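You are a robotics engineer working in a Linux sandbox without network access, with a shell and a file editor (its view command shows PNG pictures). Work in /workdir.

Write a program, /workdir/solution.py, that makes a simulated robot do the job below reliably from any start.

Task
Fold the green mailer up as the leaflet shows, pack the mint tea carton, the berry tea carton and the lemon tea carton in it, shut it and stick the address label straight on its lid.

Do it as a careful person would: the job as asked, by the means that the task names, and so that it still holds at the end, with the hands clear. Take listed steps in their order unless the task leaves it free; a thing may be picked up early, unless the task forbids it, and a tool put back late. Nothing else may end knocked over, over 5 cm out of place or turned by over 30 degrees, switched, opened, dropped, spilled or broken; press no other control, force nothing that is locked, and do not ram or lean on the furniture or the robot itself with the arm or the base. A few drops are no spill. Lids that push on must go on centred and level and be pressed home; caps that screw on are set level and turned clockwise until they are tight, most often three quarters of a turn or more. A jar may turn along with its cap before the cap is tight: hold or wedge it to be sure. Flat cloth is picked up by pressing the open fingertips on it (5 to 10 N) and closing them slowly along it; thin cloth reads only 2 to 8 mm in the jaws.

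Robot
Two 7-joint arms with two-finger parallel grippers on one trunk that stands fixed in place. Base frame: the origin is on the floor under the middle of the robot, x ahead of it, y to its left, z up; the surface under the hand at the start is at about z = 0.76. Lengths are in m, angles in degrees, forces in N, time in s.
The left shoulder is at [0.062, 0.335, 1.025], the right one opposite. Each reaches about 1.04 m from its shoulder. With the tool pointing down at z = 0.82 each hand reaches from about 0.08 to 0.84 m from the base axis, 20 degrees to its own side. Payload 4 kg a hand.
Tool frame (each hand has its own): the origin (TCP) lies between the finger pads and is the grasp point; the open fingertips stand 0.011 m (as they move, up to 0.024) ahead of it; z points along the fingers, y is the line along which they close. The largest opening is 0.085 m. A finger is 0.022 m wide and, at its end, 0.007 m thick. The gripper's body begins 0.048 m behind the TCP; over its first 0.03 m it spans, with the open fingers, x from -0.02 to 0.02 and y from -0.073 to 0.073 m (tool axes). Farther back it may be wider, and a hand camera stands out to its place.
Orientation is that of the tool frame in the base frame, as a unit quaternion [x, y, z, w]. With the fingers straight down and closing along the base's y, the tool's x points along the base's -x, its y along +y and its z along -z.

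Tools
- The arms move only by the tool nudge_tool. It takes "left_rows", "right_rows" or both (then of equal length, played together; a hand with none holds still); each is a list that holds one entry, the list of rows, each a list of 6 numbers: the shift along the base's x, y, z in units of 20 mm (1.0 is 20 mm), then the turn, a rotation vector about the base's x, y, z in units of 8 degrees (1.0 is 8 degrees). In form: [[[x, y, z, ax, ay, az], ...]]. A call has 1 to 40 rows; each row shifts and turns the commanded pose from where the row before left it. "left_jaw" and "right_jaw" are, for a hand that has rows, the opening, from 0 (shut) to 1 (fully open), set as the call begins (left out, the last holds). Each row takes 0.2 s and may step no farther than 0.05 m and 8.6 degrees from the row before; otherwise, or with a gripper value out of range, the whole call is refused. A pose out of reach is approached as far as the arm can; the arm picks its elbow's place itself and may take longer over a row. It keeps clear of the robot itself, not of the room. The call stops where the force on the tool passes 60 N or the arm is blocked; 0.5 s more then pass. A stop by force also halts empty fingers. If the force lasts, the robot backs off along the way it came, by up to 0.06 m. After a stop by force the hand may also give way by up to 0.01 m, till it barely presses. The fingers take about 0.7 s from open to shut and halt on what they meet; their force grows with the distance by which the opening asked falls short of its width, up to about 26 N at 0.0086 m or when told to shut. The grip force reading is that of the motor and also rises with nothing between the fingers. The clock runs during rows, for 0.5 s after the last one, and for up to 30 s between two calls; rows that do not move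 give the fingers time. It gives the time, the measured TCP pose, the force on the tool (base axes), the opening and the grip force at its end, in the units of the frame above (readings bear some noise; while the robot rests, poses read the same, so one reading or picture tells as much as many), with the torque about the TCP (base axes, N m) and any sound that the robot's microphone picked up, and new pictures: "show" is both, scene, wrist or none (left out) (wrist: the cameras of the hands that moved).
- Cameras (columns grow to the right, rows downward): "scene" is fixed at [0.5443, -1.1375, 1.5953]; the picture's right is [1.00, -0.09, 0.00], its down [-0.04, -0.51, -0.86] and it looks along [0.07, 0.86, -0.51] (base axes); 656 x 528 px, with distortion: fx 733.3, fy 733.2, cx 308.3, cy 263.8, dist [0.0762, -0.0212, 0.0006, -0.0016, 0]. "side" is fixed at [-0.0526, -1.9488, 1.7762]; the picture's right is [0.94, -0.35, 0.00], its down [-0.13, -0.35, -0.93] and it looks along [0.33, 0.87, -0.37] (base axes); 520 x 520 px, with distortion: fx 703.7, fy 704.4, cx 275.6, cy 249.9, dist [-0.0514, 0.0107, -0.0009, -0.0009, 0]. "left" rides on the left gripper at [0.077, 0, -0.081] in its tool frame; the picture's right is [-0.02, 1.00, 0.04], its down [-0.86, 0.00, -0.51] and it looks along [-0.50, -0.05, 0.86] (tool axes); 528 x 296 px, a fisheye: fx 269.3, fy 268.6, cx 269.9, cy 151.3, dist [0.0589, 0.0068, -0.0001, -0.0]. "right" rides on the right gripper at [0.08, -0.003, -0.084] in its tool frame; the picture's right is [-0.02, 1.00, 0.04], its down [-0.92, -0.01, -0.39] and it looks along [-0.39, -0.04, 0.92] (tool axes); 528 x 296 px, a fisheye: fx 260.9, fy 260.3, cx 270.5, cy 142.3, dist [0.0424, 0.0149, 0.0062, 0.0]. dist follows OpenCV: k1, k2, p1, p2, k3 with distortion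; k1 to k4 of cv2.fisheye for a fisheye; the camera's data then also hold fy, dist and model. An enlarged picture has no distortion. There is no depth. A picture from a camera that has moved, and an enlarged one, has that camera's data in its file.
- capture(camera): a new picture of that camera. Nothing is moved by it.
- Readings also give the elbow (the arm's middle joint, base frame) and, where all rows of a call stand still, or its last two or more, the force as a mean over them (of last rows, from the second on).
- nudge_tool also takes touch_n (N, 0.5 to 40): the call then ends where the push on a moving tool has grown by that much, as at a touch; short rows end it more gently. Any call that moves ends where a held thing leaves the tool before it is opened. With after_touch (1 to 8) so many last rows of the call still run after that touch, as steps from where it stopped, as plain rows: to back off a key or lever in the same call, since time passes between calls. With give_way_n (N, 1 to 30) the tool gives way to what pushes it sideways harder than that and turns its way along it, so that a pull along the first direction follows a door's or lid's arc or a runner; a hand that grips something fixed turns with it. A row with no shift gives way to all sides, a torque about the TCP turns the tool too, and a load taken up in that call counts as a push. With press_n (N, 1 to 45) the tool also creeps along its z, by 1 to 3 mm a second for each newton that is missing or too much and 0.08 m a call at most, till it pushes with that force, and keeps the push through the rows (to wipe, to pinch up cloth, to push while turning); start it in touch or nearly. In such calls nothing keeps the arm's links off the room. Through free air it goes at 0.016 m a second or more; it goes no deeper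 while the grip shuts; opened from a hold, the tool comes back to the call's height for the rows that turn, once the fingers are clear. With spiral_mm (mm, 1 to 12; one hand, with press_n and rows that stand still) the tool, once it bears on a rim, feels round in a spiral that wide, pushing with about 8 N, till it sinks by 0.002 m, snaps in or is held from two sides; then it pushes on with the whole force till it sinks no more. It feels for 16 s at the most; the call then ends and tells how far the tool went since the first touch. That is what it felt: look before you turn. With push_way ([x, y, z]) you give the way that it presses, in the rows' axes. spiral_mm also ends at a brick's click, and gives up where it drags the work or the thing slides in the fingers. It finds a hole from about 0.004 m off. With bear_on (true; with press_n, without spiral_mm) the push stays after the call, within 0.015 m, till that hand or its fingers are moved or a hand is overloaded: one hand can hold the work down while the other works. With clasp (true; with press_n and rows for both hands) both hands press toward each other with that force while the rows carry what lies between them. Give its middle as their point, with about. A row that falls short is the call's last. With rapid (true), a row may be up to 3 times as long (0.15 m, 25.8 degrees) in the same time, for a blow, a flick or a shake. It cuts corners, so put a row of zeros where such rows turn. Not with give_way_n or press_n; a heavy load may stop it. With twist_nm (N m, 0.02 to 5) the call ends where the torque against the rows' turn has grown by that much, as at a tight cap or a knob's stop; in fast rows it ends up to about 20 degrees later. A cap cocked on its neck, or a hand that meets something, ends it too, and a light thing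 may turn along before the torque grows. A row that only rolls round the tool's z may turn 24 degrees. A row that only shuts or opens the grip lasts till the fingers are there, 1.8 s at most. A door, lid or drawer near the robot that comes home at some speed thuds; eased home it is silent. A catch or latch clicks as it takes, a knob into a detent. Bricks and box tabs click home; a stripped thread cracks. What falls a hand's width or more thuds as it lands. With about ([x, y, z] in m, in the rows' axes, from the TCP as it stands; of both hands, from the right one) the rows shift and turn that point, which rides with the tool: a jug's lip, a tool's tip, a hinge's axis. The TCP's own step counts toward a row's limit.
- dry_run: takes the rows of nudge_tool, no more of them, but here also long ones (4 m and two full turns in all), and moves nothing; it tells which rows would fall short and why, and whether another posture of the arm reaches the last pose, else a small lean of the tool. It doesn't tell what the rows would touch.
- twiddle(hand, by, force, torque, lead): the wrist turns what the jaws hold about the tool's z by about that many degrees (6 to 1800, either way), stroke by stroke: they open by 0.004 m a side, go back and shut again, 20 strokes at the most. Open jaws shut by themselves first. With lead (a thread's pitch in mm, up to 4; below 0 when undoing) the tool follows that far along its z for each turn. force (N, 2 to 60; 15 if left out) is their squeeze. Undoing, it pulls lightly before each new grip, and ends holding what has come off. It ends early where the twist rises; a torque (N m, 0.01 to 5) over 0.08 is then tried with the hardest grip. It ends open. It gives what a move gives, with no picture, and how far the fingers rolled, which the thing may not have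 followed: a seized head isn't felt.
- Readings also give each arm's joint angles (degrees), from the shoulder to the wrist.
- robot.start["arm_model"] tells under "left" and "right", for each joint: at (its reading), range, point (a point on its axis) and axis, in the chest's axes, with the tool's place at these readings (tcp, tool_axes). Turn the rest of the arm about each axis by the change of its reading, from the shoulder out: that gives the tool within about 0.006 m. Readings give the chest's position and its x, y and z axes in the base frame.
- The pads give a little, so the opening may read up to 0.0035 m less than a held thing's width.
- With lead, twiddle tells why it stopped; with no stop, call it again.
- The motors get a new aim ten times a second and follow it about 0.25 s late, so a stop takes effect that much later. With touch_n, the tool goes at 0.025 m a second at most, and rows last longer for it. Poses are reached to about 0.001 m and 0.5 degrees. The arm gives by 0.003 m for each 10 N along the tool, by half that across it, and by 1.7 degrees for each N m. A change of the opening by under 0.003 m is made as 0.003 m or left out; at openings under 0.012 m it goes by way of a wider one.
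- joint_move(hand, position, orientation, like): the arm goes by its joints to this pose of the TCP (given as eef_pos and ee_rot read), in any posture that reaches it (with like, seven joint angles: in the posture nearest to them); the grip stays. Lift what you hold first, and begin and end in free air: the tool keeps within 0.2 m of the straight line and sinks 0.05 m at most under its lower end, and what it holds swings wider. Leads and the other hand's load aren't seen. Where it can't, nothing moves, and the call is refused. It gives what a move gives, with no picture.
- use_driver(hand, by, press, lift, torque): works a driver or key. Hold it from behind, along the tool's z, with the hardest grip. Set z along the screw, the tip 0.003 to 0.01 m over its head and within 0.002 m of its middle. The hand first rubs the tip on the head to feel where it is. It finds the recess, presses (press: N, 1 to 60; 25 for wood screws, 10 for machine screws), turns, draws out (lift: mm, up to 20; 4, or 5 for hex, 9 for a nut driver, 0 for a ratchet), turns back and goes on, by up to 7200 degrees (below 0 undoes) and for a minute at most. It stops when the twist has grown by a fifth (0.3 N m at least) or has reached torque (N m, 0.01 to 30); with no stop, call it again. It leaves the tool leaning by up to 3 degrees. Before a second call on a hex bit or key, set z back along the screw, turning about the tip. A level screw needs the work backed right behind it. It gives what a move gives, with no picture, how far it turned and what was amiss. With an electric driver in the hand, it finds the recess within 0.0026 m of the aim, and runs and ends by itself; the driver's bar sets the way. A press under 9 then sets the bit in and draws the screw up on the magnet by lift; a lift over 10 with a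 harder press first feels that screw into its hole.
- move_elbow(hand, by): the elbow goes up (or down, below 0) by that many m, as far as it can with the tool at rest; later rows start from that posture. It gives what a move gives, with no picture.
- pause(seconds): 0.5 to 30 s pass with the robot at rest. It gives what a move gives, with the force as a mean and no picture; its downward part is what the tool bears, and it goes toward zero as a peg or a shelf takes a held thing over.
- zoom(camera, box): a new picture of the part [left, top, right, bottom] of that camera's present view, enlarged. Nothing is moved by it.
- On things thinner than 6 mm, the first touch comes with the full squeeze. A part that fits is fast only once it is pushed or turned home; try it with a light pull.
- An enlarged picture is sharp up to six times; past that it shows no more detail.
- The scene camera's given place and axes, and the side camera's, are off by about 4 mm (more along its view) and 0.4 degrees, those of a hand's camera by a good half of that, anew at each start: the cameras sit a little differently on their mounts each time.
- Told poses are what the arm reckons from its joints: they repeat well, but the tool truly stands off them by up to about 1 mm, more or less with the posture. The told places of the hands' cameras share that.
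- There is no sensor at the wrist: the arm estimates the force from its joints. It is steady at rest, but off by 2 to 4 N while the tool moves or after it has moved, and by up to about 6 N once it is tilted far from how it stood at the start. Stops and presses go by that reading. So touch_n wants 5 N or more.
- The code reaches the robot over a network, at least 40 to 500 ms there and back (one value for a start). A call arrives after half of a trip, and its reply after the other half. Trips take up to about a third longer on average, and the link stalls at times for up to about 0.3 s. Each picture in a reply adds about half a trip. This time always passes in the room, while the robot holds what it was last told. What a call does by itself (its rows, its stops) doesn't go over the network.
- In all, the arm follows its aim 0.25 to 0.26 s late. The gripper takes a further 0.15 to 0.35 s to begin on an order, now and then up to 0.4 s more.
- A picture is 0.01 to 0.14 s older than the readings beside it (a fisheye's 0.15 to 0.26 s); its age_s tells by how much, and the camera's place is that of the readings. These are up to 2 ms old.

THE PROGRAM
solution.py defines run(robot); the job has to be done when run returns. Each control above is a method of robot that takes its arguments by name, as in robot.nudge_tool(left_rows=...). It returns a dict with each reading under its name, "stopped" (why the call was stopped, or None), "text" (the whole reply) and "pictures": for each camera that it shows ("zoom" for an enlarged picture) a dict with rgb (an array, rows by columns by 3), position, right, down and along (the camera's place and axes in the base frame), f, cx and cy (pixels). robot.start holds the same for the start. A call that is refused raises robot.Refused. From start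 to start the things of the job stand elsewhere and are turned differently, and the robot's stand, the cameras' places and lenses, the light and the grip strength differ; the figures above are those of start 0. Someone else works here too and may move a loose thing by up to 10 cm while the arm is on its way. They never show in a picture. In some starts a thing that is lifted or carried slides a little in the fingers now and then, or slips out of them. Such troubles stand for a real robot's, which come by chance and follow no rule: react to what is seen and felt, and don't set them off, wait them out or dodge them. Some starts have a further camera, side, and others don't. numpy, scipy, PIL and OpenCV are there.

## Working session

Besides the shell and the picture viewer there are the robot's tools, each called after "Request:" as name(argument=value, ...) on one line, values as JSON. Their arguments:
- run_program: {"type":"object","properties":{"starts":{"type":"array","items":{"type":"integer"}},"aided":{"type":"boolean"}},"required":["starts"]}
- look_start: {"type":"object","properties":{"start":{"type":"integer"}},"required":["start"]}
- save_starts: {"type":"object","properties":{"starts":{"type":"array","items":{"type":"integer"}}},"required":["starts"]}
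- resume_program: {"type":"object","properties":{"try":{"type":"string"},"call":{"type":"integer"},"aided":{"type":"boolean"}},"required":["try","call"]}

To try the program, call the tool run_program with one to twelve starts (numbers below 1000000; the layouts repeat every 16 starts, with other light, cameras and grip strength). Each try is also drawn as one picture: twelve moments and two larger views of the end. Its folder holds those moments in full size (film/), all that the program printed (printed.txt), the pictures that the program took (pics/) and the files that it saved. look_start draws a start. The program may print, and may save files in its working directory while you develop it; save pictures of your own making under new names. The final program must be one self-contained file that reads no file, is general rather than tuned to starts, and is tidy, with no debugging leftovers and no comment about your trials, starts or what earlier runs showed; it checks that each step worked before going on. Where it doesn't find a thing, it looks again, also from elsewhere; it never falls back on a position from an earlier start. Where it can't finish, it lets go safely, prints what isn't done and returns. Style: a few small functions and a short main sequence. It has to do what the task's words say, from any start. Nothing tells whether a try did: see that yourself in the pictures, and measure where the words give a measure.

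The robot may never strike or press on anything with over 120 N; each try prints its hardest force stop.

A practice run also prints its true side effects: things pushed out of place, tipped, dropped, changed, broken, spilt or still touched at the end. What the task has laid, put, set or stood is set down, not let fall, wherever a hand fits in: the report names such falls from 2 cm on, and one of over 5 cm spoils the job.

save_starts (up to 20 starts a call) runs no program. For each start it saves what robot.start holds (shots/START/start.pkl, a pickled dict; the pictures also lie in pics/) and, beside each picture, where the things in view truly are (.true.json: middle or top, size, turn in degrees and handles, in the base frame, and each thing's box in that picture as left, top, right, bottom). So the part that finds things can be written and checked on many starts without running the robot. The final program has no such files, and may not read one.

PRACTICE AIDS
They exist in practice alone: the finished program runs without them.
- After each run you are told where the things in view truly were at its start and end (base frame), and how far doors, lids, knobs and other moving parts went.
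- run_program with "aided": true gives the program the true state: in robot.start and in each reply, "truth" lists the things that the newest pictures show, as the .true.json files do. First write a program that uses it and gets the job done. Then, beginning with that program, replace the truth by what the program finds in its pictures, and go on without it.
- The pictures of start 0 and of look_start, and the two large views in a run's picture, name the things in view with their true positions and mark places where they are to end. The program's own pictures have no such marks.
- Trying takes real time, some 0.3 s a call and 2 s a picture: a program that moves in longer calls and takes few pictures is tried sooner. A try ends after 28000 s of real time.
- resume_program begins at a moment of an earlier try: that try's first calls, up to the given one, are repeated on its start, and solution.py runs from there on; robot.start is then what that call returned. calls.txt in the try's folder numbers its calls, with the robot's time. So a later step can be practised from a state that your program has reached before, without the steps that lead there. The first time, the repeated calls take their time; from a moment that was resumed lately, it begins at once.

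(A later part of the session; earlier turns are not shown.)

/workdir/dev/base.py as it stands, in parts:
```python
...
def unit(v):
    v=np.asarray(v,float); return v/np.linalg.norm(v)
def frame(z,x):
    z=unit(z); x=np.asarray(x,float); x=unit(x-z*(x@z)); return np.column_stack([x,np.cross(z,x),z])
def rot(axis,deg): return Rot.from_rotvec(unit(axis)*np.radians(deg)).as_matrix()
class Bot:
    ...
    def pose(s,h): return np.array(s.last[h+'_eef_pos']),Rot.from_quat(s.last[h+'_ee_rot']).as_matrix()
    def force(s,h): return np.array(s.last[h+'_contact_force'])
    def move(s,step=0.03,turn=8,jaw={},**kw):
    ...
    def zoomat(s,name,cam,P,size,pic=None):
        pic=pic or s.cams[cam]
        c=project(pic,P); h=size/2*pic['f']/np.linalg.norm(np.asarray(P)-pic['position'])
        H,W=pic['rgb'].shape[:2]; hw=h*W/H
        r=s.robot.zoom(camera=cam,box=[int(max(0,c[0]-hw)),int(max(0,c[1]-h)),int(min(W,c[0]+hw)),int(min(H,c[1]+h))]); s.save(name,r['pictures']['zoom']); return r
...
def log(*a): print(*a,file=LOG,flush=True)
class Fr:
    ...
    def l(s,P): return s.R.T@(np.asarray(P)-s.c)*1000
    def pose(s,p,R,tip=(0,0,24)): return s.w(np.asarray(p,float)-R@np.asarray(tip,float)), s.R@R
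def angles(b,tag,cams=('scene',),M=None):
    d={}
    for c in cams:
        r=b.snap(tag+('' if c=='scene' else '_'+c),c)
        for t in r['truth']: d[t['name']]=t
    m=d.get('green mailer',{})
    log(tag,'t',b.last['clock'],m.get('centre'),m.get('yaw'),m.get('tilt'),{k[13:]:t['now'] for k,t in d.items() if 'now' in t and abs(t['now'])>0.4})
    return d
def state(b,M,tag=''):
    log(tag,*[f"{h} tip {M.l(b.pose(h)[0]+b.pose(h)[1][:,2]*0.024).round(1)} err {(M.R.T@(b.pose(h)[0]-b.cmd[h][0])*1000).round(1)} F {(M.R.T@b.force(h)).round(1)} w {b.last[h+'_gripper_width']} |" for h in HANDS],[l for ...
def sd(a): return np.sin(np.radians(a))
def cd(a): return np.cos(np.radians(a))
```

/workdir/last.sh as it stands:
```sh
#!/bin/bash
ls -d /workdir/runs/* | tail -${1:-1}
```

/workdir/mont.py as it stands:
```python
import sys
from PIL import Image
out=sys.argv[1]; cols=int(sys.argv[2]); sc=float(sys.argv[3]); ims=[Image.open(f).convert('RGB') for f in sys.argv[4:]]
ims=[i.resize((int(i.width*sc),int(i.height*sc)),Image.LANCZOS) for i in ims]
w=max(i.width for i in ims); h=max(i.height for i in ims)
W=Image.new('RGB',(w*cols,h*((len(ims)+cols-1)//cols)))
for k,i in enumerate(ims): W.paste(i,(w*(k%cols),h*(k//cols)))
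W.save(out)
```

Request:
run_program(starts=[0], aided=true)

```text
start 0: the program ran to its end; ended at 102 s after 32 calls; force stops 0; side effects: parcel is still touched; picture: runs/006_start0/film.png
truly, at the start (base frame, m): green mailer middle [0.567, 0.086, 0.761], turned -100.0 degrees; mint tea carton middle [0.446, 0.412, 0.776], turned 104.0 degrees; green mailer inside top [0.571, 0.085, 0.763], turned -100.0 degrees; berry tea carton middle [0.515, 0.448, 0.776], turned 115.0 degrees; lemon tea carton middle [0.583, 0.468, 0.776], turned -70.0 degrees; address label middle [0.535, -0.247, 0.835], turned -115.0 degrees; green mailer right front ear middle [0.463, -0.007, 0.761], turned to -0.0 degrees (shut 90.0, open 0.0); tea carton board middle [0.519, 0.431, 0.764], turned -68.0 degrees; green mailer front wall middle [0.481, 0.101, 0.761], turned to 0.0 degrees (shut 90.0, open 0.0); green mailer right outer wall middle [0.546, -0.035, 0.761], turned to -0.0 degrees (shut 90.0, open 0.0); green mailer right wall top middle [0.539, -0.072, 0.761], turned to 0.0 degrees (shut 90.0, open 0.0); green mailer right inner wall middle [0.533, -0.108, 0.761], turned to 0.0 degrees (shut 90.0, open 0.0); green mailer left front ear middle [0.501, 0.208, 0.761], turned to -0.0 degrees (shut 90.0, open 0.0); green mailer left inner wall middle [0.601, 0.279, 0.761], turned to 0.0 degrees (shut 90.0, open 0.0); green mailer left wall top middle [0.595, 0.243, 0.761], turned to 0.0 degrees (shut 90.0, open 0.0); green mailer right back ear middle [0.634, -0.037, 0.761], turned to 0.0 degrees (shut 90.0, open 0.0)
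truly, at the end (base frame, m): green mailer middle [0.572, 0.085, 0.761], turned -100.0 degrees; mint tea carton middle [0.446, 0.412, 0.776], turned 104.0 degrees; green mailer inside top [0.576, 0.084, 0.763], turned -100.0 degrees; berry tea carton middle [0.515, 0.448, 0.776], turned 115.0 degrees; lemon tea carton middle [0.583, 0.468, 0.776], turned -70.0 degrees; address label middle [0.535, -0.247, 0.835], turned -115.0 degrees; green mailer front wall middle [0.485, 0.1, 0.761], turned to 0.2 degrees (shut 90.0, open 0.0); green mailer back wall middle [0.658, 0.07, 0.761], turned to 0.0 degrees (shut 90.0, open 0.0); green mailer left back ear middle [0.675, 0.178, 0.761], turned to 0.0 degrees (shut 90.0, open 0.0); green mailer right front ear middle [0.468, -0.008, 0.761], turned to 0.0 degrees (shut 90.0, open 0.0); green mailer left outer wall middle [0.592, 0.206, 0.761], turned to 0.0 degrees (shut 90.0, open 0.0); green mailer left wall top middle [0.598, 0.242, 0.761], turned to -0.0 degrees (shut 90.0, open 0.0); green mailer lid middle [0.744, 0.056, 0.761], turned to -0.0 degrees (shut 90.0, open 0.0); green mailer left front ear middle [0.504, 0.207, 0.761], turned to 0.0 degrees (shut 90.0, open 0.0); green mailer right back ear middle [0.639, -0.037, 0.761], turned to 0.0 degrees (shut 90.0, open 0.0); green mailer right outer wall middle [0.551, -0.036, 0.761], turned to 0.0 degrees (shut 90.0, open 0.0)
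truly, parts that move: green mailer right front ear turns from 90 (shut) to 0 (open) degrees: -0 at the start, -0 to -0 on the way, 0 at the end; green mailer front wall turns from 90 (shut) to 0 (open) degrees: 0 at the start, 0 to 7.4 on the way, 0.2 at the end; green mailer right outer wall turns from 90 (shut) to 0 (open) degrees: -0 at the start, -0 to -0 on the way, 0 at the end; green mailer right wall top turns from 90 (shut) to 0 (open) degrees: 0 at the start, 0 to 0 on the way, -0 at the end; green mailer right inner wall turns from 90 (shut) to 0 (open) degrees: 0 at the start, 0 to 0 on the way, 0 at the end; green mailer left front ear turns from 90 (shut) to 0 (open) degrees: -0 at the start, -0 to -0 on the way, 0 at the end; green mailer left inner wall turns from 90 (shut) to 0 (open) degrees: 0 at the start, 0 to 0 on the way, 0 at the end; green mailer left wall top turns from 90 (shut) to 0 (open) degrees: 0 at the start, 0 to 0 on the way, -0 at the end
```

```bash
cd /workdir; cd $(./last.sh); cat log.txt; python3 ../../mont.py ../../pics/a.png 4 0.6 z.png z2.png z3.png z4.png
```

```text
 left tip [-20.6  35.3  12.5] err [-0.6  0.3  0.5] F [1.  0.3 0.1] w 0.0 | right tip [  30.5 -137.2    9. ] err [ 0.4 -0.1 -1. ] F [1.  0.5 1. ] w 0.0 | []
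 left tip [-20.2  35.9   3. ] err [-0.3  0.8 -9.1] F [-1.1 -8.1 26.1] w 0.0 | right tip [  30.4 -137.7   10. ] err [ 0.3 -0.6  0. ] F [1.1 0.3 0.7] w 0.0 | []
STOP stopped in row 14 (right hand): the force on the tool changed by as much as was asked; the commanded pose now 
 left tip [-20.1  36.    3. ] err [-0.3  0.9 -9.1] F [-1.2 -7.8 26. ] w 0.0 | right tip [  30.5 -139.3    0.2] err [0. 0. 0.] F [-0.   0.2  0.8] w 0.0 | []
 left tip [-20.1  36.    3. ] err [-0.3  0.9 -9.1] F [-1.1 -7.8 26.1] w 0.0 | right tip [  29.1 -136.6    0.5] err [-0.8  0.5 -0.5] F [ 0.4 -0.9  0.8] w 0.0 | []
STOP stopped in row 14 (right hand): the force on the tool changed by as much as was asked; the commanded pose now 
 left tip [-20.7  38.9   3.1] err [-0.8  3.6 -9. ] F [-1.7 -3.2 23.5] w 0.0 | right tip [  29.9 -128.     1.4] err [0. 0. 0.] F [ 0.3 -1.   0.8] w 0.0 | []
edge -117.03762627353433
 left tip [-20.6  39.    3.1] err [-0.7  3.7 -9. ] F [-1.5 -3.4 23.6] w 0.0 | right tip [  29.9 -127.9    0.6] err [-0.  -1.3 -0.4] F [ 0.1 -1.9  1.1] w 0.0 | []
 left tip [-20.6  39.    3.1] err [-0.7  3.7 -9. ] F [-1.8 -3.3 23.8] w 0.0 | right tip [  30.  -127.5    9.5] err [-0.  -3.  -1.9] F [-0.7 -4.8 -3.2] w 0.0 | []
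a t 18.1 [0.571, 0.085, 0.761] -100.0 0 {'front wall': 7.4}
 left tip [-20.7  39.    3.1] err [-0.8  3.8 -9. ] F [-1.5 -3.1 23.6] w 0.0 | right tip [ 29.5 -67.2  50.6] err [-0.5 -0.8 -0.4] F [ 0.9 -1.1  1. ] w 0.0 | []
b t 23.0 [0.571, 0.085, 0.761] -100.0 0 {}
 left tip [-20.7  39.    3.1] err [-0.8  3.8 -9. ] F [-1.4 -3.6 25.3] w 0.0 | right tip [  29.8 -109.    24.8] err [-0.1 -0.  -1.2] F [-0.4  0.   0.1] w 0.0 | []
c t 25.9 [0.571, 0.085, 0.761] -100.0 0 {}
c t 25.9 [0.571, 0.085, 0.761] -100.0 0 {}
 left tip [-20.5  39.3   3.1] err [-0.6  4.  -9. ] F [-1.6 -3.1 24.9] w 0.0 | right tip [ 29.6 -40.7  39.8] err [-0.3 -0.1 -0.6] F [-0.4  0.5  0.5] w 0.0 | []
d t 49.6 [0.571, 0.085, 0.761] -100.0 0 {}
 left tip [-20.5  39.3   3.1] err [-0.6  4.  -9. ] F [-1.4 -2.9 24.7] w 0.0 | right tip [  30.1 -104.1   32.4] err [ 0.2  0.  -0.7] F [-0.3  0.7  0.2] w 0.0 | []
e t 52.7 [0.571, 0.085, 0.761] -100.0 0 {}
e t 52.7 [0.571, 0.085, 0.761] -100.0 0 {}
 left tip [-20.4  39.5   3.1] err [-0.5  4.2 -9. ] F [-1.1 -2.6 24.7] w 0.0 | right tip [ 30.3 -19.7  17.4] err [ 0.4 -0.2 -1.3] F [-0.8  1.2  0.6] w 0.0 | []
f t 77.4 [0.571, 0.085, 0.761] -100.0 0 {}
 left tip [-20.4  39.5   3.1] err [-0.5  4.2 -9. ] F [-1.3 -2.7 24.7] w 0.0 | right tip [  29.8 -104.3   31.4] err [-0.2 -0.1 -1.7] F [-1.  -0.3  1.6] w 0.0 | []
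g t 80.9 [0.571, 0.085, 0.761] -100.0 0 {}
g t 80.9 [0.572, 0.085, 0.761] -100.0 0 {}
```

View /workdir/pics/a.png

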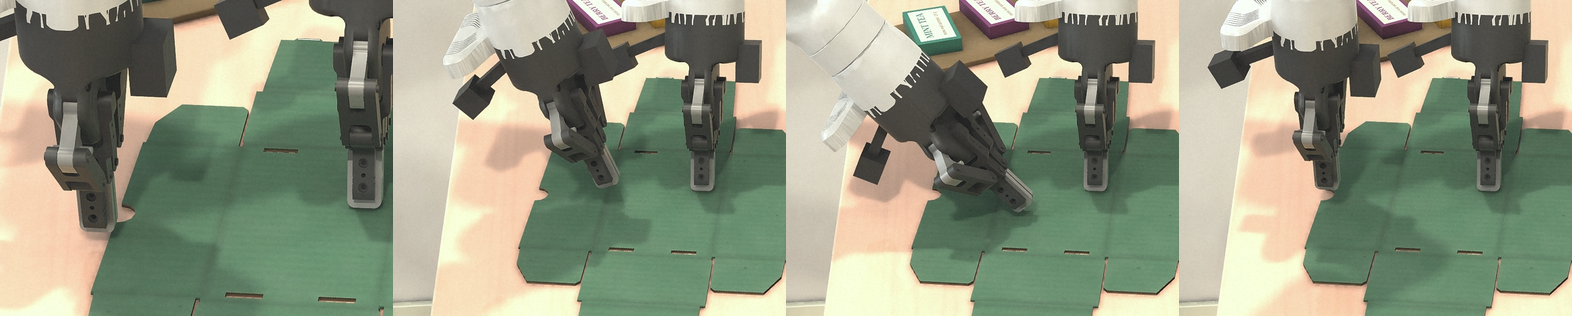

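```bash
cd /workdir; cat > dev/e2.py <<'E'
def run(robot):
    b=Bot(robot); b.cams=robot.start['pictures']
    M=Fr([0.567,0.086,0.760],-100)
    RL=frame([sd(20),0,-cd(20)],[0,-1,0]); RR=frame([0,0,-1],[0,-1,0])
    b.move(left=[M.pose([-20,35,120],RL),M.pose([-20,35,7],RL)],right=[M.pose([30,-137,120],RR),M.pose([30,-137,10],RR)],jaw=dict(left=0,right=0)); state(b,M)
    w=unit([0.062-0.6,0.335-0.1,0])*0.8+[0,0,-1]
    b.move(left=[b.cmd['left']]*8,press_n=20,push_way=list(map(float,unit(w))),bear_on=True); state(b,M)
    for name,R,tip in (('side',RR,(-11,0,24)),('back',frame([0,0,-1],[1,0,0]),(0,-6.5,24))):
        b.move(right=[M.pose([30,-127,10],R,tip)])
        b.move(right=[M.pose([30,-127,-5],R,tip)],touch_n=6,step=0.001); state(b,M)
        z=M.l(b.pose('right')[0])[2]-24+0.5
        b.move(right=[M.pose([30,-126,z],R,tip)]*2); state(b,M)
        b.move(right=[M.pose([30,-112,z],R,tip)],touch_n=6,step=0.001); state(b,M)
        v=(M.l(b.pose('right')[0])+R@tip)[1]; log('edge',v)
        def arc(a,r,tilt=0):
            return M.pose([30,v+67.5-r*cd(a)-1.5*sd(a),z+r*sd(a)],rot([1,0,0],tilt)@R,tip)
        b.move(right=[arc(0,64.5)]*3); state(b,M)
        b.move(right=[arc(a,64.5-a*0.1,max(0,a-3)*1.5) for a in range(2,21,2)]); state(b,M); d=angles(b,'a',('scene','left'))
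        b.zoomat('z','scene',M.w([0,-60,40]),0.2)
        if d['green mailer front wall']['now']>5: break
    T=lambda a:max(25,(a-90)*0.8)
    b.move(right=[arc(a,62.5-(a-20)/70*12,T(a)) for a in range(25,91,5)]); state(b,M); angles(b,'b',('left',))
    b.move(right=[arc(a,50,T(a)) for a in range(80,29,-10)]); state(b,M); angles(b,'c',('left',))
    b.last=robot.pause(seconds=20); angles(b,'c',('left',))
    b.move(right=[arc(a,50,T(a)) for a in range(40,121,10)]); state(b,M); angles(b,'d',('left',))
    b.zoomat('z2','scene',M.w([0,-60,40]),0.3)
    b.move(right=[arc(a,50,T(a)) for a in range(110,39,-10)]); state(b,M); angles(b,'e',('left',))
    b.last=robot.pause(seconds=20); angles(b,'e',('left',))
    b.move(right=[arc(a,50,T(a)) for a in range(40,151,10)]); state(b,M); angles(b,'f',('left',))
    b.zoomat('z3','scene',M.w([0,-60,40]),0.3)
    b.move(right=[arc(a,50,T(a)) for a in range(140,39,-10)]); state(b,M); angles(b,'g',('left',))
    b.last=robot.pause(seconds=20); angles(b,'g',('left',))
    b.zoomat('z4','scene',M.w([0,-60,40]),0.3)
E
cat dev/cam.py dev/base.py dev/e2.py > solution.py
```

```text
(no output)
```

Request:
run_program(starts=[0], aided=true)

```text
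start 0: the program ran to its end; ended at 116 s after 41 calls; force stops 0; side effects: parcel is still touched; picture: runs/007_start0/film.png
truly, at the start (base frame, m): green mailer middle [0.567, 0.086, 0.761], turned -100.0 degrees; mint tea carton middle [0.446, 0.412, 0.776], turned 104.0 degrees; green mailer inside top [0.571, 0.085, 0.763], turned -100.0 degrees; berry tea carton middle [0.515, 0.448, 0.776], turned 115.0 degrees; lemon tea carton middle [0.583, 0.468, 0.776], turned -70.0 degrees; address label middle [0.535, -0.247, 0.835], turned -115.0 degrees; green mailer right front ear middle [0.463, -0.007, 0.761], turned to -0.0 degrees (shut 90.0, open 0.0); tea carton board middle [0.519, 0.431, 0.764], turned -68.0 degrees; green mailer front wall middle [0.481, 0.101, 0.761], turned to 0.0 degrees (shut 90.0, open 0.0); green mailer right outer wall middle [0.546, -0.035, 0.761], turned to -0.0 degrees (shut 90.0, open 0.0); green mailer right wall top middle [0.539, -0.072, 0.761], turned to 0.0 degrees (shut 90.0, open 0.0); green mailer right inner wall middle [0.533, -0.108, 0.761], turned to 0.0 degrees (shut 90.0, open 0.0); green mailer left front ear middle [0.501, 0.208, 0.761], turned to -0.0 degrees (shut 90.0, open 0.0); green mailer left inner wall middle [0.601, 0.279, 0.761], turned to 0.0 degrees (shut 90.0, open 0.0); green mailer left wall top middle [0.595, 0.243, 0.761], turned to 0.0 degrees (shut 90.0, open 0.0); green mailer right back ear middle [0.634, -0.037, 0.761], turned to 0.0 degrees (shut 90.0, open 0.0)
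truly, at the end (base frame, m): green mailer middle [0.564, 0.087, 0.761], turned -100.0 degrees; mint tea carton middle [0.446, 0.412, 0.776], turned 104.0 degrees; green mailer inside top [0.568, 0.086, 0.763], turned -100.0 degrees; berry tea carton middle [0.515, 0.448, 0.776], turned 115.0 degrees; lemon tea carton middle [0.583, 0.468, 0.776], turned -70.0 degrees; address label middle [0.535, -0.247, 0.835], turned -115.0 degrees; green mailer front wall middle [0.477, 0.102, 0.761], turned to 0.0 degrees (shut 90.0, open 0.0); green mailer back wall middle [0.651, 0.073, 0.761], turned to 0.0 degrees (shut 90.0, open 0.0); green mailer right front ear middle [0.46, -0.006, 0.761], turned to 0.0 degrees (shut 90.0, open 0.0); green mailer left back ear middle [0.667, 0.18, 0.761], turned to 0.0 degrees (shut 90.0, open 0.0); green mailer left outer wall middle [0.584, 0.208, 0.761], turned to 0.0 degrees (shut 90.0, open 0.0); green mailer left wall top middle [0.59, 0.245, 0.761], turned to -0.0 degrees (shut 90.0, open 0.0); green mailer left front ear middle [0.496, 0.209, 0.761], turned to 0.0 degrees (shut 90.0, open 0.0); green mailer lid middle [0.736, 0.058, 0.761], turned to -0.0 degrees (shut 90.0, open 0.0); green mailer right outer wall middle [0.544, -0.034, 0.761], turned to 0.0 degrees (shut 90.0, open 0.0); green mailer right back ear middle [0.631, -0.035, 0.761], turned to 0.0 degrees (shut 90.0, open 0.0)
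truly, parts that move: green mailer right front ear turns from 90 (shut) to 0 (open) degrees: -0 at the start, -0 to -0 on the way, 0 at the end; green mailer front wall turns from 90 (shut) to 0 (open) degrees: 0 at the start, 0 to 0.4 on the way, 0 at the end; green mailer right outer wall turns from 90 (shut) to 0 (open) degrees: -0 at the start, -0 to -0 on the way, 0 at the end; green mailer right wall top turns from 90 (shut) to 0 (open) degrees: 0 at the start, 0 to 0 on the way, -0 at the end; green mailer right inner wall turns from 90 (shut) to 0 (open) degrees: 0 at the start, 0 to 0 on the way, 0 at the end; green mailer left front ear turns from 90 (shut) to 0 (open) degrees: -0 at the start, -0 to -0 on the way, 0 at the end; green mailer left inner wall turns from 90 (shut) to 0 (open) degrees: 0 at the start, 0 to 0 on the way, 0 at the end; green mailer left wall top turns from 90 (shut) to 0 (open) degrees: 0 at the start, 0 to 0 on the way, -0 at the end
```

```bash
cd /workdir; cd $(./last.sh); cat log.txt; python3 ../../mont.py ../../pics/a.png 4 0.6 z.png z2.png z3.png z4.png
```

```text
 left tip [-20.7  35.5   7.3] err [-0.7  0.5  0.3] F [ 0.4  0.6 -0.1] w 0.0 | right tip [  30.5 -137.1    9. ] err [ 0.5 -0.1 -1. ] F [1.  0.6 0.6] w 0.0 | []
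 left tip [-21.9  29.6   3.2] err [-2.  -5.9 -3.9] F [ 2.   6.4 19.4] w 0.0 | right tip [  30.3 -137.3   10.1] err [ 0.3 -0.3  0.1] F [ 1.  -0.   0.4] w 0.0 | []
STOP stopped in row 14 (right hand): the force on the tool changed by as much as was asked; the commanded pose now 
 left tip [-21.9  29.5   3.2] err [-2.  -6.  -3.9] F [ 2.1  6.8 19.3] w 0.0 | right tip [  30.6 -138.5    0.1] err [0. 0. 0.] F [-0.3 -0.8  1.3] w 0.0 | []
 left tip [-21.9  29.5   3.2] err [-2.  -6.  -3.9] F [ 2.1  6.7 19.4] w 0.0 | right tip [  29.3 -136.6   -0.1] err [-0.7  0.3 -0.7] F [-0.5 -1.3  1. ] w 0.0 | []
STOP stopped in row 8 (right hand): the force on the tool changed by as much as was asked; the commanded pose now l
 left tip [-21.9  29.5   3.2] err [-2.  -6.  -3.9] F [ 1.9  6.6 19.4] w 0.0 | right tip [  29.5 -135.3    0.6] err [0. 0. 0.] F [-0.5 -1.9  0.8] w 0.0 | []
edge -124.12800167135228
 left tip [-21.9  29.4   3.2] err [-2.  -6.1 -3.9] F [ 2.   6.7 19.3] w 0.0 | right tip [  29.4 -135.2    0.7] err [-0.6 -3.   0.1] F [-1.2 -5.5  1.3] w 0.0 | []
 left tip [-22.   29.4   3.2] err [-2.1 -6.1 -3.9] F [ 2.3  6.7 18.6] w 0.0 | right tip [  29.7 -124.9   17.1] err [-0.2  0.7 -0.2] F [-0.9 -0.8 -0.6] w 0.0 | []
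a t 18.0 [0.565, 0.087, 0.761] -100.0 0 {}
STOP stopped in row 14 (right hand): the force on the tool changed by as much as was asked; the commanded pose now 
 left tip [-22.1  29.3   3.2] err [-2.1 -6.2 -3.9] F [ 2.   6.3 19.1] w 0.0 | right tip [  30.2 -134.1   -0.1] err [0. 0. 0.] F [-1.2 -1.6  1.5] w 0.0 | []
 left tip [-22.   29.2   3.2] err [-2.1 -6.2 -3.9] F [ 1.9  6.  19.4] w 0.0 | right tip [  29.4 -132.3    0.3] err [-0.6  0.1 -0.1] F [-0.7 -0.   0.3] w 0.0 | []
STOP stopped in row 8 (right hand): the force on the tool changed by as much as was asked; the commanded pose now l
 left tip [-22.   29.1   3.2] err [-2.1 -6.3 -3.9] F [ 2.1  6.2 19.2] w 0.0 | right tip [  29.7 -129.9    0. ] err [0. 0. 0.] F [-1.2 -2.1  0.1] w 0.0 | []
edge -123.3159883602552
 left tip [-22.   29.2   3.2] err [-2.1 -6.3 -3.9] F [ 2.   6.3 19.1] w 0.0 | right tip [  29.8 -129.4    0.4] err [-0.3 -2.6  0. ] F [-0.1 -5.8  0.8] w 0.0 | []
 left tip [-22.   29.1   3.2] err [-2.1 -6.3 -3.9] F [ 2.   6.3 19.2] w 0.0 | right tip [  29.4 -120.1   19.5] err [-0.4  0.8  0.5] F [-1.2  0.5 -0.3] w 0.0 | []
a t 33.1 [0.565, 0.087, 0.761] -100.0 0 {}
 left tip [-22.   29.    3.2] err [-2.1 -6.4 -3.9] F [ 2.3  6.1 19.1] w 0.0 | right tip [ 30.2 -62.7  48. ] err [ 0.3  0.3 -0.2] F [ 0.4 -1.3  0.6] w 0.0 | []
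b t 37.6 [0.564, 0.087, 0.761] -100.0 0 {}
 left tip [-22.1  29.    3.2] err [-2.2 -6.4 -3.9] F [ 2.1  6.3 18.8] w 0.0 | right tip [  29.3 -105.6   22.8] err [-0.5 -0.   0.1] F [ 0.1  0.4 -0.4] w 0.0 | []
c t 39.8 [0.564, 0.087, 0.761] -100.0 0 {}
c t 60.7 [0.564, 0.087, 0.761] -100.0 0 {}
 left tip [-22.2  28.6   3.3] err [-2.3 -6.9 -3.8] F [ 2.1  5.3 19.2] w 0.0 | right tip [ 29.9 -37.9  40.7] err [ 0.  -0.1 -0.3] F [-0.9 -0.1  1.5] w 0.0 | []
d t 63.4 [0.564, 0.087, 0.761] -100.0 0 {}
 left tip [-22.3  28.6   3.3] err [-2.4 -6.9 -3.8] F [ 2.2  5.6 19. ] w 0.0 | right tip [  29.1 -100.5   29.4] err [-0.7  0.2 -0.4] F [-0.9  1.1  1.4] w 0.0 | []
e t 66.3 [0.564, 0.087, 0.761] -100.0 0 {}
e t 87.3 [0.564, 0.087, 0.761] -100.0 0 {}
 left tip [-22.3  28.2   3.3] err [-2.4 -7.2 -3.8] F [ 2.3  5.4 19.2] w 0.0 | right tip [ 29.7 -16.8  21.1] err [-0.2  0.7  0.4] F [0.1 0.3 0.2] w 0.0 | []
f t 90.7 [0.564, 0.087, 0.761] -100.0 0 {}
 left tip [-22.4  28.2   3.3] err [-2.5 -7.2 -3.8] F [ 2.4  5.3 19. ] w 0.0 | right tip [  30.  -100.7   30. ] err [-0.1  0.1  0.2] F [0.5 1.4 1.2] w 0.0 | []
g t 94.2 [0.564, 0.087, 0.761] -100.0 0 {}
g t 115.1 [0.564, 0.087, 0.761] -100.0 0 {}
```

View /workdir/pics/a.png

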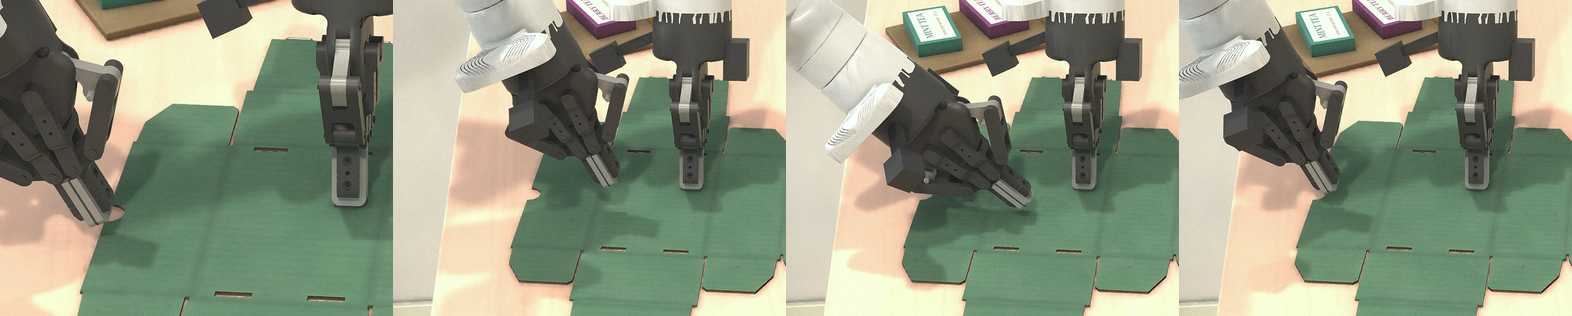

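```bash
cd /workdir; cat > dev/e3.py <<'E'
def run(robot):
    b=Bot(robot); b.cams=robot.start['pictures']
    M=Fr([0.567,0.086,0.760],-100)
    RL=frame([sd(35),0,-cd(35)],[0,1,0]); RL=frame([sd(35),0,-cd(35)],[0,-1,0]); RR=frame([0,0,-1],[0,-1,0])
    b.move(left=[M.pose([-20,35,120],RL),M.pose([-20,35,9],RL)],right=[M.pose([30,-137,120],RR),M.pose([30,-137,10],RR)],jaw=dict(left=0,right=0)); state(b,M)
    w=unit([0.062-0.6,0.335-0.1,0])*0.35+[0,0,-1]
    b.move(left=[b.cmd['left']]*8,press_n=25,push_way=list(map(float,unit(w))),bear_on=True); state(b,M)
    angles(b,'a',('left',))
    def now():
        d={t['name']:t for t in b.last['truth']}
        return d.get('green mailer front wall',{}).get('now'),M.l(d['green mailer']['centre']).round(0)
    RB=frame([0,0,-1],[1,0,0])
    for name,R,tip,jaw in (('side',RR,(-11,0,24),0),('back',RB,(0,-6.5,24),0),('inner',rot([1,0,0],5)@RB,(0,42.6,11),1)):
        b.move(right=[M.pose([30,-130,40],R,tip)]*4+[M.pose([30,-130,6],R,tip)],jaw=dict(right=jaw))
        b.move(right=[M.pose([30,-130,-5],R,tip)],touch_n=6,step=0.001); state(b,M)
        T=lambda:M.l(b.pose('right')[0])+M.R.T@b.pose('right')[1]@tip
        z=T()[2]+0.5
        for ov in (1.5,3,5):
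            b.move(right=[M.pose([30,-129,z],R,tip)]*2)
            b.move(right=[M.pose([30,-112,z],R,tip)],touch_n=6,step=0.001)
            v=T()[1]; log(name,ov,'edge',v)
            for dz in (0,1,2,3,4.5,6):
                b.move(right=[M.pose([30,v+ov+dz*0.2,z+dz],R,tip)]); log('   ',dz,T().round(1),(M.R.T@b.force('right')).round(1),(M.R.T@b.force('left')).round(1),now())
            angles(b,'a',('left',))
            b.move(right=[M.pose([30,-129,z+dz],R,tip)]*2)
E
cat dev/cam.py dev/base.py dev/e3.py > solution.py
```

```text
(no output)
```

Request:
run_program(starts=[0], aided=true)

```text
start 0: the program ran to its end; ended at 120 s after 99 calls; force stops 0; side effects: parcel is still touched; picture: runs/008_start0/film.png
truly, at the start (base frame, m): green mailer middle [0.567, 0.086, 0.761], turned -100.0 degrees; mint tea carton middle [0.446, 0.412, 0.776], turned 104.0 degrees; green mailer inside top [0.571, 0.085, 0.763], turned -100.0 degrees; berry tea carton middle [0.515, 0.448, 0.776], turned 115.0 degrees; lemon tea carton middle [0.583, 0.468, 0.776], turned -70.0 degrees; address label middle [0.535, -0.247, 0.835], turned -115.0 degrees; green mailer right front ear middle [0.463, -0.007, 0.761], turned to -0.0 degrees (shut 90.0, open 0.0); tea carton board middle [0.519, 0.431, 0.764], turned -68.0 degrees; green mailer front wall middle [0.481, 0.101, 0.761], turned to 0.0 degrees (shut 90.0, open 0.0); green mailer right outer wall middle [0.546, -0.035, 0.761], turned to -0.0 degrees (shut 90.0, open 0.0); green mailer right wall top middle [0.539, -0.072, 0.761], turned to 0.0 degrees (shut 90.0, open 0.0); green mailer right inner wall middle [0.533, -0.108, 0.761], turned to 0.0 degrees (shut 90.0, open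 0.0); green mailer left front ear middle [0.501, 0.208, 0.761], turned to -0.0 degrees (shut 90.0, open 0.0); green mailer left inner wall middle [0.601, 0.279, 0.761], turned to 0.0 degrees (shut 90.0, open 0.0); green mailer left wall top middle [0.595, 0.243, 0.761], turned to 0.0 degrees (shut 90.0, open 0.0); green mailer right back ear middle [0.634, -0.037, 0.761], turned to 0.0 degrees (shut 90.0, open 0.0)
truly, at the end (base frame, m): green mailer middle [0.567, 0.086, 0.761], turned -100.0 degrees; mint tea carton middle [0.446, 0.412, 0.776], turned 104.0 degrees; green mailer inside top [0.571, 0.085, 0.763], turned -100.0 degrees; berry tea carton middle [0.515, 0.448, 0.776], turned 115.0 degrees; lemon tea carton middle [0.583, 0.468, 0.776], turned -70.0 degrees; address label middle [0.535, -0.247, 0.835], turned -115.0 degrees; green mailer front wall middle [0.481, 0.101, 0.762], turned to 0.6 degrees (shut 90.0, open 0.0); green mailer back wall middle [0.654, 0.071, 0.761], turned to 0.0 degrees (shut 90.0, open 0.0); green mailer right front ear middle [0.463, -0.007, 0.762], turned to -0.0 degrees (shut 90.0, open 0.0); green mailer left back ear middle [0.671, 0.178, 0.761], turned to 0.0 degrees (shut 90.0, open 0.0); green mailer left outer wall middle [0.588, 0.206, 0.761], turned to 0.0 degrees (shut 90.0, open 0.0); green mailer right outer wall middle [0.546, -0.035, 0.761], turned to 0.0 degrees (shut 90.0, open 0.0); green mailer left wall top middle [0.595, 0.243, 0.761], turned to -0.0 degrees (shut 90.0, open 0.0); green mailer left front ear middle [0.501, 0.208, 0.762], turned to -0.0 degrees (shut 90.0, open 0.0); green mailer lid middle [0.739, 0.056, 0.761], turned to -0.0 degrees (shut 90.0, open 0.0); green mailer right back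 ear middle [0.634, -0.036, 0.761], turned to 0.0 degrees (shut 90.0, open 0.0)
truly, parts that move: green mailer right front ear turns from 90 (shut) to 0 (open) degrees: -0 at the start, -0 to -0 on the way, -0 at the end; green mailer front wall turns from 90 (shut) to 0 (open) degrees: 0 at the start, 0 to 5.3 on the way, 0.6 at the end; green mailer right outer wall turns from 90 (shut) to 0 (open) degrees: -0 at the start, -0 to -0 on the way, 0 at the end; green mailer right wall top turns from 90 (shut) to 0 (open) degrees: 0 at the start, 0 to 0 on the way, -0 at the end; green mailer right inner wall turns from 90 (shut) to 0 (open) degrees: 0 at the start, 0 to 0 on the way, 0 at the end; green mailer left front ear turns from 90 (shut) to 0 (open) degrees: -0 at the start, -0 to -0 on the way, -0 at the end; green mailer left inner wall turns from 90 (shut) to 0 (open) degrees: 0 at the start, 0 to 0 on the way, 0 at the end; green mailer left wall top turns from 90 (shut) to 0 (open) degrees: 0 at the start, 0 to 0 on the way, -0 at the end
```

```bash
cd /workdir; cd $(./last.sh); grep -v STOP log.txt
```

```text
 left tip [-20.5  34.6   8.7] err [-0.5 -0.2 -0.3] F [ 2.6 -0.9 -0.2] w 0.0 | right tip [  29.9 -137.    10. ] err [-0.  -0.1  0. ] F [0.5 0.4 1.2] w 0.0 | []
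 left tip [-20.9  34.5   4.3] err [-1.1 -0.8 -4.9] F [ 2.1  2.5 26.2] w 0.0 | right tip [  30.1 -137.3   10.5] err [ 0.1 -0.4  0.5] F [0.3 0.4 1.3] w 0.0 | []
a t 6.4 [0.567, 0.086, 0.761] -100.0 0 {}
 left tip [-20.9  34.5   4.3] err [-1.1 -0.8 -4.9] F [ 2.2  2.5 26.4] w 0.0 | right tip [  30.2 -141.4    0. ] err [0. 0. 0.] F [-1.3 -0.8  0.9] w 0.0 | []
side 1.5 edge -121.24473676895721
    0 [  29.7 -121.     0.4] [-0.6 -3.6  1.2] [ 2.2  2.8 26.3] (0.0, array([0., 0., 1.]))
    1 [  29.9 -121.2    0.9] [-0.7 -4.1  0.8] [ 2.1  2.5 26.1] (0.5, array([0., 0., 1.]))
    2 [  29.9 -121.2    1.4] [-0.3 -3.9  0.6] [ 2.   2.7 26.1] (0.9, array([0., 0., 1.]))
    3 [  29.6 -121.     1.9] [-0.  -5.5  0.8] [ 2.2  2.7 25.9] (1.5, array([0., 0., 1.]))
    4.5 [  29.9 -121.1    3.3] [-0.6 -5.7 -0.5] [ 2.   2.6 26.2] (2.5, array([0., 0., 1.]))
    6 [  29.8 -120.8    4.9] [-0.8 -4.7 -1.5] [ 1.9  2.7 26.2] (3.9, array([0., 0., 1.]))
a t 21.2 [0.567, 0.086, 0.761] -100.0 0 {'front wall': 4.0}
side 3 edge -121.31060536227606
    0 [  29.6 -121.2    0.1] [ 2. -4.  0.] [ 2.1  2.5 26. ] (0.3, array([0., 0., 1.]))
    1 [  29.7 -121.2    0.4] [ 1.6 -5.3  0.2] [ 2.1  2.8 26.2] (0.5, array([0., 0., 1.]))
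    2 [  29.8 -121.2    1.5] [ 1.5 -4.7 -0.5] [ 2.   2.5 26.1] (1.4, array([0., 0., 1.]))
    3 [  29.7 -121.2    2.4] [ 1.8 -3.6 -1.3] [ 2.   2.7 26.1] (2.1, array([0., 0., 1.]))
    4.5 [  29.9 -121.     3. ] [ 0.7 -3.9 -2.6] [ 1.9  2.7 26.2] (2.9, array([0., 0., 1.]))
    6 [  29.8 -121.     4.9] [ 0.4 -5.5 -3.1] [ 2.2  2.5 26.3] (4.4, array([0., 0., 1.]))
a t 31.9 [0.567, 0.086, 0.761] -100.0 0 {'front wall': 4.4}
side 5 edge -121.25605317207147
    0 [  29.5 -121.3    0.5] [-0.1 -6.3  0.6] [ 2.2  2.5 26.2] (0.0, array([0., 0., 1.]))
    1 [  29.6 -121.1    1.1] [-0.5 -6.3  0.4] [ 2.   2.6 26.2] (0.4, array([0., 0., 1.]))
    2 [  29.6 -121.     1.6] [-0.3 -7.1 -0.1] [ 2.1  2.6 26.1] (0.9, array([0., 0., 1.]))
    3 [  29.7 -121.2    2.7] [-0.7 -7.  -1.1] [ 2.   2.7 26.2] (1.8, array([0., 0., 1.]))
    4.5 [  29.5 -121.1    4. ] [-1.2 -7.7 -2.3] [ 2.3  2.6 25.9] (2.7, array([0., 0., 1.]))
    6 [  29.5 -121.1    5.4] [-1.8 -7.9 -2.1] [ 1.9  2.7 26.3] (4.0, array([0., 0., 1.]))
a t 42.6 [0.567, 0.086, 0.761] -100.0 0 {'front wall': 4.1}
 left tip [-21.   34.4   4.3] err [-1.2 -1.  -4.9] F [ 2.1  2.4 26.3] w 0.0 | right tip [  30.8 -136.2   -0.2] err [0. 0. 0.] F [-1.6 -1.5  1.3] w 0.0 | []
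back 1.5 edge -120.74477499391192
    0 [  29.8 -120.5    0.3] [ 1.  -4.   0.3] [ 2.   2.5 26.1] (0.3, array([0., 0., 1.]))
    1 [  29.7 -120.4    1. ] [ 0.3 -3.7 -0.2] [ 2.   2.3 26.2] (0.9, array([0., 0., 1.]))
    2 [  29.7 -120.4    1.7] [ 0.5 -3.8 -0.6] [ 2.   2.5 26.2] (1.5, array([0., 0., 1.]))
    3 [  29.8 -120.3    2.3] [ 1.2 -3.3 -0.7] [ 2.1  2.5 26.2] (2.1, array([0., 0., 1.]))
    4.5 [  29.7 -120.1    4.3] [ 0.9 -4.9 -0.9] [ 2.1  2.5 26.1] (3.7, array([0., 0., 1.]))
    6 [  29.8 -119.8    5.7] [ 1.3 -4.9 -1.6] [ 2.1  2.2 26.4] (4.9, array([0., 0., 1.]))
a t 60.1 [0.567, 0.086, 0.761] -100.0 0 {'front wall': 4.9}
back 3 edge -120.64748552310016
    0 [  30.1 -120.2    0.1] [-0.3 -4.6  0.2] [ 2.   2.3 26.2] (0.3, array([0., 0., 1.]))
    1 [  29.6 -120.3    0.8] [ 0.2 -6.5 -0.4] [ 2.   2.6 26.1] (0.8, array([0., 0., 1.]))
    2 [  29.9 -120.2    1.7] [-0.6 -5.7 -1.1] [ 2.1  2.6 26.1] (1.5, array([0., 0., 1.]))
    3 [  29.8 -120.     2.4] [-0.8 -5.7 -1.1] [ 2.1  2.4 26.2] (2.1, array([0., 0., 1.]))
    4.5 [  29.9 -119.9    3.7] [-1.1 -5.5 -0.9] [ 2.   2.6 26.2] (3.3, array([0., 0., 1.]))
    6 [  29.8 -119.7    4.8] [-0.7 -6.  -1.2] [ 2.1  2.6 26.1] (4.4, array([0., 0., 1.]))
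a t 70.8 [0.567, 0.086, 0.761] -100.0 0 {'front wall': 4.4}
back 5 edge -120.49688573930212
    0 [  30.  -119.9   -0.1] [ 1.6 -8.4  1.3] [ 2.1  2.6 25.6] (-0.0, array([0., 0., 1.]))
    1 [  30.  -119.9    0.2] [ 1.3 -8.4  0.2] [ 1.9  2.4 26.2] (0.3, array([0., 0., 1.]))
    2 [  29.9 -120.1    0.5] [ 1.2 -8.3  0.2] [ 1.9  2.5 26.2] (0.6, array([0., 0., 1.]))
    3 [  30.1 -120.     2.1] [ 1.2 -8.7 -0.5] [ 1.8  2.5 26.1] (1.8, array([0., 0., 1.]))
    4.5 [  30.1 -119.7    3.7] [ 2.  -8.3 -0.8] [ 1.7  2.4 26. ] (3.2, array([0., 0., 1.]))
    6 [  30.  -119.6    4.7] [ 2.5 -8.5 -1.9] [ 1.9  2.8 26.3] (4.1, array([0., 0., 1.]))
a t 81.3 [0.567, 0.086, 0.761] -100.0 0 {'front wall': 4.1}
 left tip [-21.   34.4   4.3] err [-1.2 -1.  -4.9] F [ 1.8  2.4 26.3] w 0.0 | right tip [ 30.  -86.1  -8.9] err [0. 0. 0.] F [-0.1 -0.5  1.1] w 0.0853 | []
inner 1.5 edge -120.95324395348585
    0 [  30.  -120.6    0.8] [-0.2 -4.3 -0.1] [ 1.9  2.4 26.2] (1.2, array([0., 0., 1.]))
    1 [  30.  -120.6    1.3] [-0.  -4.5 -0.2] [ 1.8  2.4 26.3] (1.6, array([0., 0., 1.]))
    2 [  30.  -120.6    1.7] [-0.1 -4.3 -0.4] [ 1.9  2.4 26.4] (2.0, array([0., 0., 1.]))
    3 [  30.  -120.3    3.1] [ 0.8 -4.6 -1. ] [ 1.7  2.2 26.2] (3.3, array([0., 0., 1.]))
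    4.5 [  29.8 -120.3    4.6] [ 0.4 -5.  -1.3] [ 1.9  2.3 26.1] (4.3, array([0., 0., 1.]))
    6 [  30.  -120.3    5.6] [ 0.8 -4.9 -1.6] [ 1.7  2.3 26.3] (5.3, array([0., 0., 1.]))
a t 97.3 [0.567, 0.086, 0.761] -100.0 0 {'front wall': 5.3}
inner 3 edge -120.85870049873616
    0 [  30.2 -120.6    0.8] [ 1.3 -4.6 -0.1] [ 1.8  2.3 26.2] (0.5, array([0., 0., 1.]))
    1 [  30.2 -120.6    1.7] [ 2.2 -5.2 -1. ] [ 1.9  2.6 26.1] (1.3, array([0., 0., 1.]))
    2 [  30.1 -120.6    1.9] [ 1.9 -5.1 -1.2] [ 1.7  2.4 26.3] (1.4, array([0., 0., 1.]))
    3 [  30.1 -120.4    3.2] [ 1.7 -5.  -1.4] [ 1.8  2.4 26.2] (2.5, array([0., 0., 1.]))
    4.5 [  30.2 -120.3    4.1] [ 0.9 -4.2 -2.1] [ 1.7  2.4 26.2] (3.5, array([0., 0., 1.]))
    6 [  30.  -120.3    5.3] [ 0.8 -4.1 -2.7] [ 1.8  2.4 26.2] (4.4, array([0., 0., 1.]))
a t 108.1 [0.567, 0.086, 0.761] -100.0 0 {'front wall': 4.5}
inner 5 edge -120.74762352259069
    0 [  30.4 -120.4    0.2] [ 1.9 -7.5  0.6] [ 1.9  2.6 26.1] (0.2, array([0., 0., 1.]))
    1 [  30.4 -120.4    0.6] [ 2.5 -8.8  0.6] [ 2.   2.4 26.1] (0.5, array([0., 0., 1.]))
    2 [  30.3 -120.3    1.3] [ 2.3 -8.3  0.4] [ 2.1  2.5 26.1] (1.2, array([0., 0., 1.]))
    3 [  30.6 -120.3    2.3] [ 1.9 -7.8 -0.1] [ 2.   2.5 26.1] (2.1, array([0., 0., 1.]))
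    4.5 [  30.6 -120.1    4.7] [ 1.8 -7.5 -1.5] [ 1.9  2.8 26.1] (3.9, array([0., 0., 1.]))
    6 [  30.2 -120.     5.6] [ 2.  -7.5 -1.8] [ 1.9  2.6 26.1] (4.8, array([0., 0., 1.]))
a t 118.8 [0.567, 0.086, 0.761] -100.0 0 {'front wall': 4.8}
```

```bash
cd /workdir
cat > dev/e3.py <<'E'
def run(robot):
    b=Bot(robot); b.cams=robot.start['pictures']
    M=Fr([0.567,0.086,0.760],-100)
    RL=frame([sd(35),0,-cd(35)],[0,-1,0]); RR=frame([0,0,-1],[0,-1,0])
    b.move(left=[M.pose([-20,35,120],RL),M.pose([-20,35,9],RL)],right=[M.pose([30,-137,120],RR),M.pose([30,-137,10],RR)],jaw=dict(left=0,right=0)); state(b,M)
    w=unit([0.062-0.6,0.335-0.1,0])*0.35+[0,0,-1]
    b.move(left=[b.cmd['left']]*8,press_n=25,push_way=list(map(float,unit(w))),bear_on=True); state(b,M)
    angles(b,'a',('left',))
    def now():
        d={t['name']:t for t in b.last['truth']}
        return d.get('green mailer front wall',{}).get('now'),d.get('green mailer right front ear',{}).get('now'),M.l(d['green mailer']['centre']).round(0)
    R,tip=RR,(-11,0,24)
    b.move(right=[M.pose([30,-130,6],R,tip)])
    b.move(right=[M.pose([30,-130,-5],R,tip)],touch_n=6,step=0.001); state(b,M)
    T=lambda:M.l(b.pose('right')[0])+M.R.T@b.pose('right')[1]@tip
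    def L(tag): log('   ',tag,b.last['clock'],T().round(1),(M.R.T@b.force('right')).round(1),now())
    z=T()[2]+0.5
    b.move(right=[M.pose([30,-129,z],R,tip)]*2)
    b.move(right=[M.pose([30,-112,z],R,tip)],touch_n=6,step=0.001)
    v=T()[1]
    def arc(a,r,tilt=0):
        return M.pose([30,v+67.5-r*cd(a)-1.5*sd(a),z+r*sd(a)],rot([1,0,0],tilt)@R,tip)
    b.move(right=[arc(0,64.5)]+[arc(a,64.5-a*0.2) for a in range(0,9)]); L(8)
    for a0 in (8,14,20):
        b.move(right=[arc(a,64.5-a*0.2,(a-8)*1.4) for a in range(a0+1,a0+7)]); L(a0+6)
    TT=lambda a:max(25,(a-90)*0.8)
    b.move(right=[arc(a,60-(a-20)/70*10,TT(a)) for a in range(30,51,4)]); L(50)
    a0=50
    for top in (60,90,120,140,160):
        b.move(right=[arc(a,50,TT(a)) for a in range(a0,top+1,5)]); L(('top',top))
        for a0 in range(top-10,max(19,top-71),-10):
            b.move(right=[arc(a0,50,TT(a0))]); L(a0)
        b.last=robot.pause(seconds=5); L('wait')
        b.last=robot.pause(seconds=20); L('wait')
E
cat dev/cam.py dev/base.py dev/e3.py > solution.py
```

```text
(no output)
```

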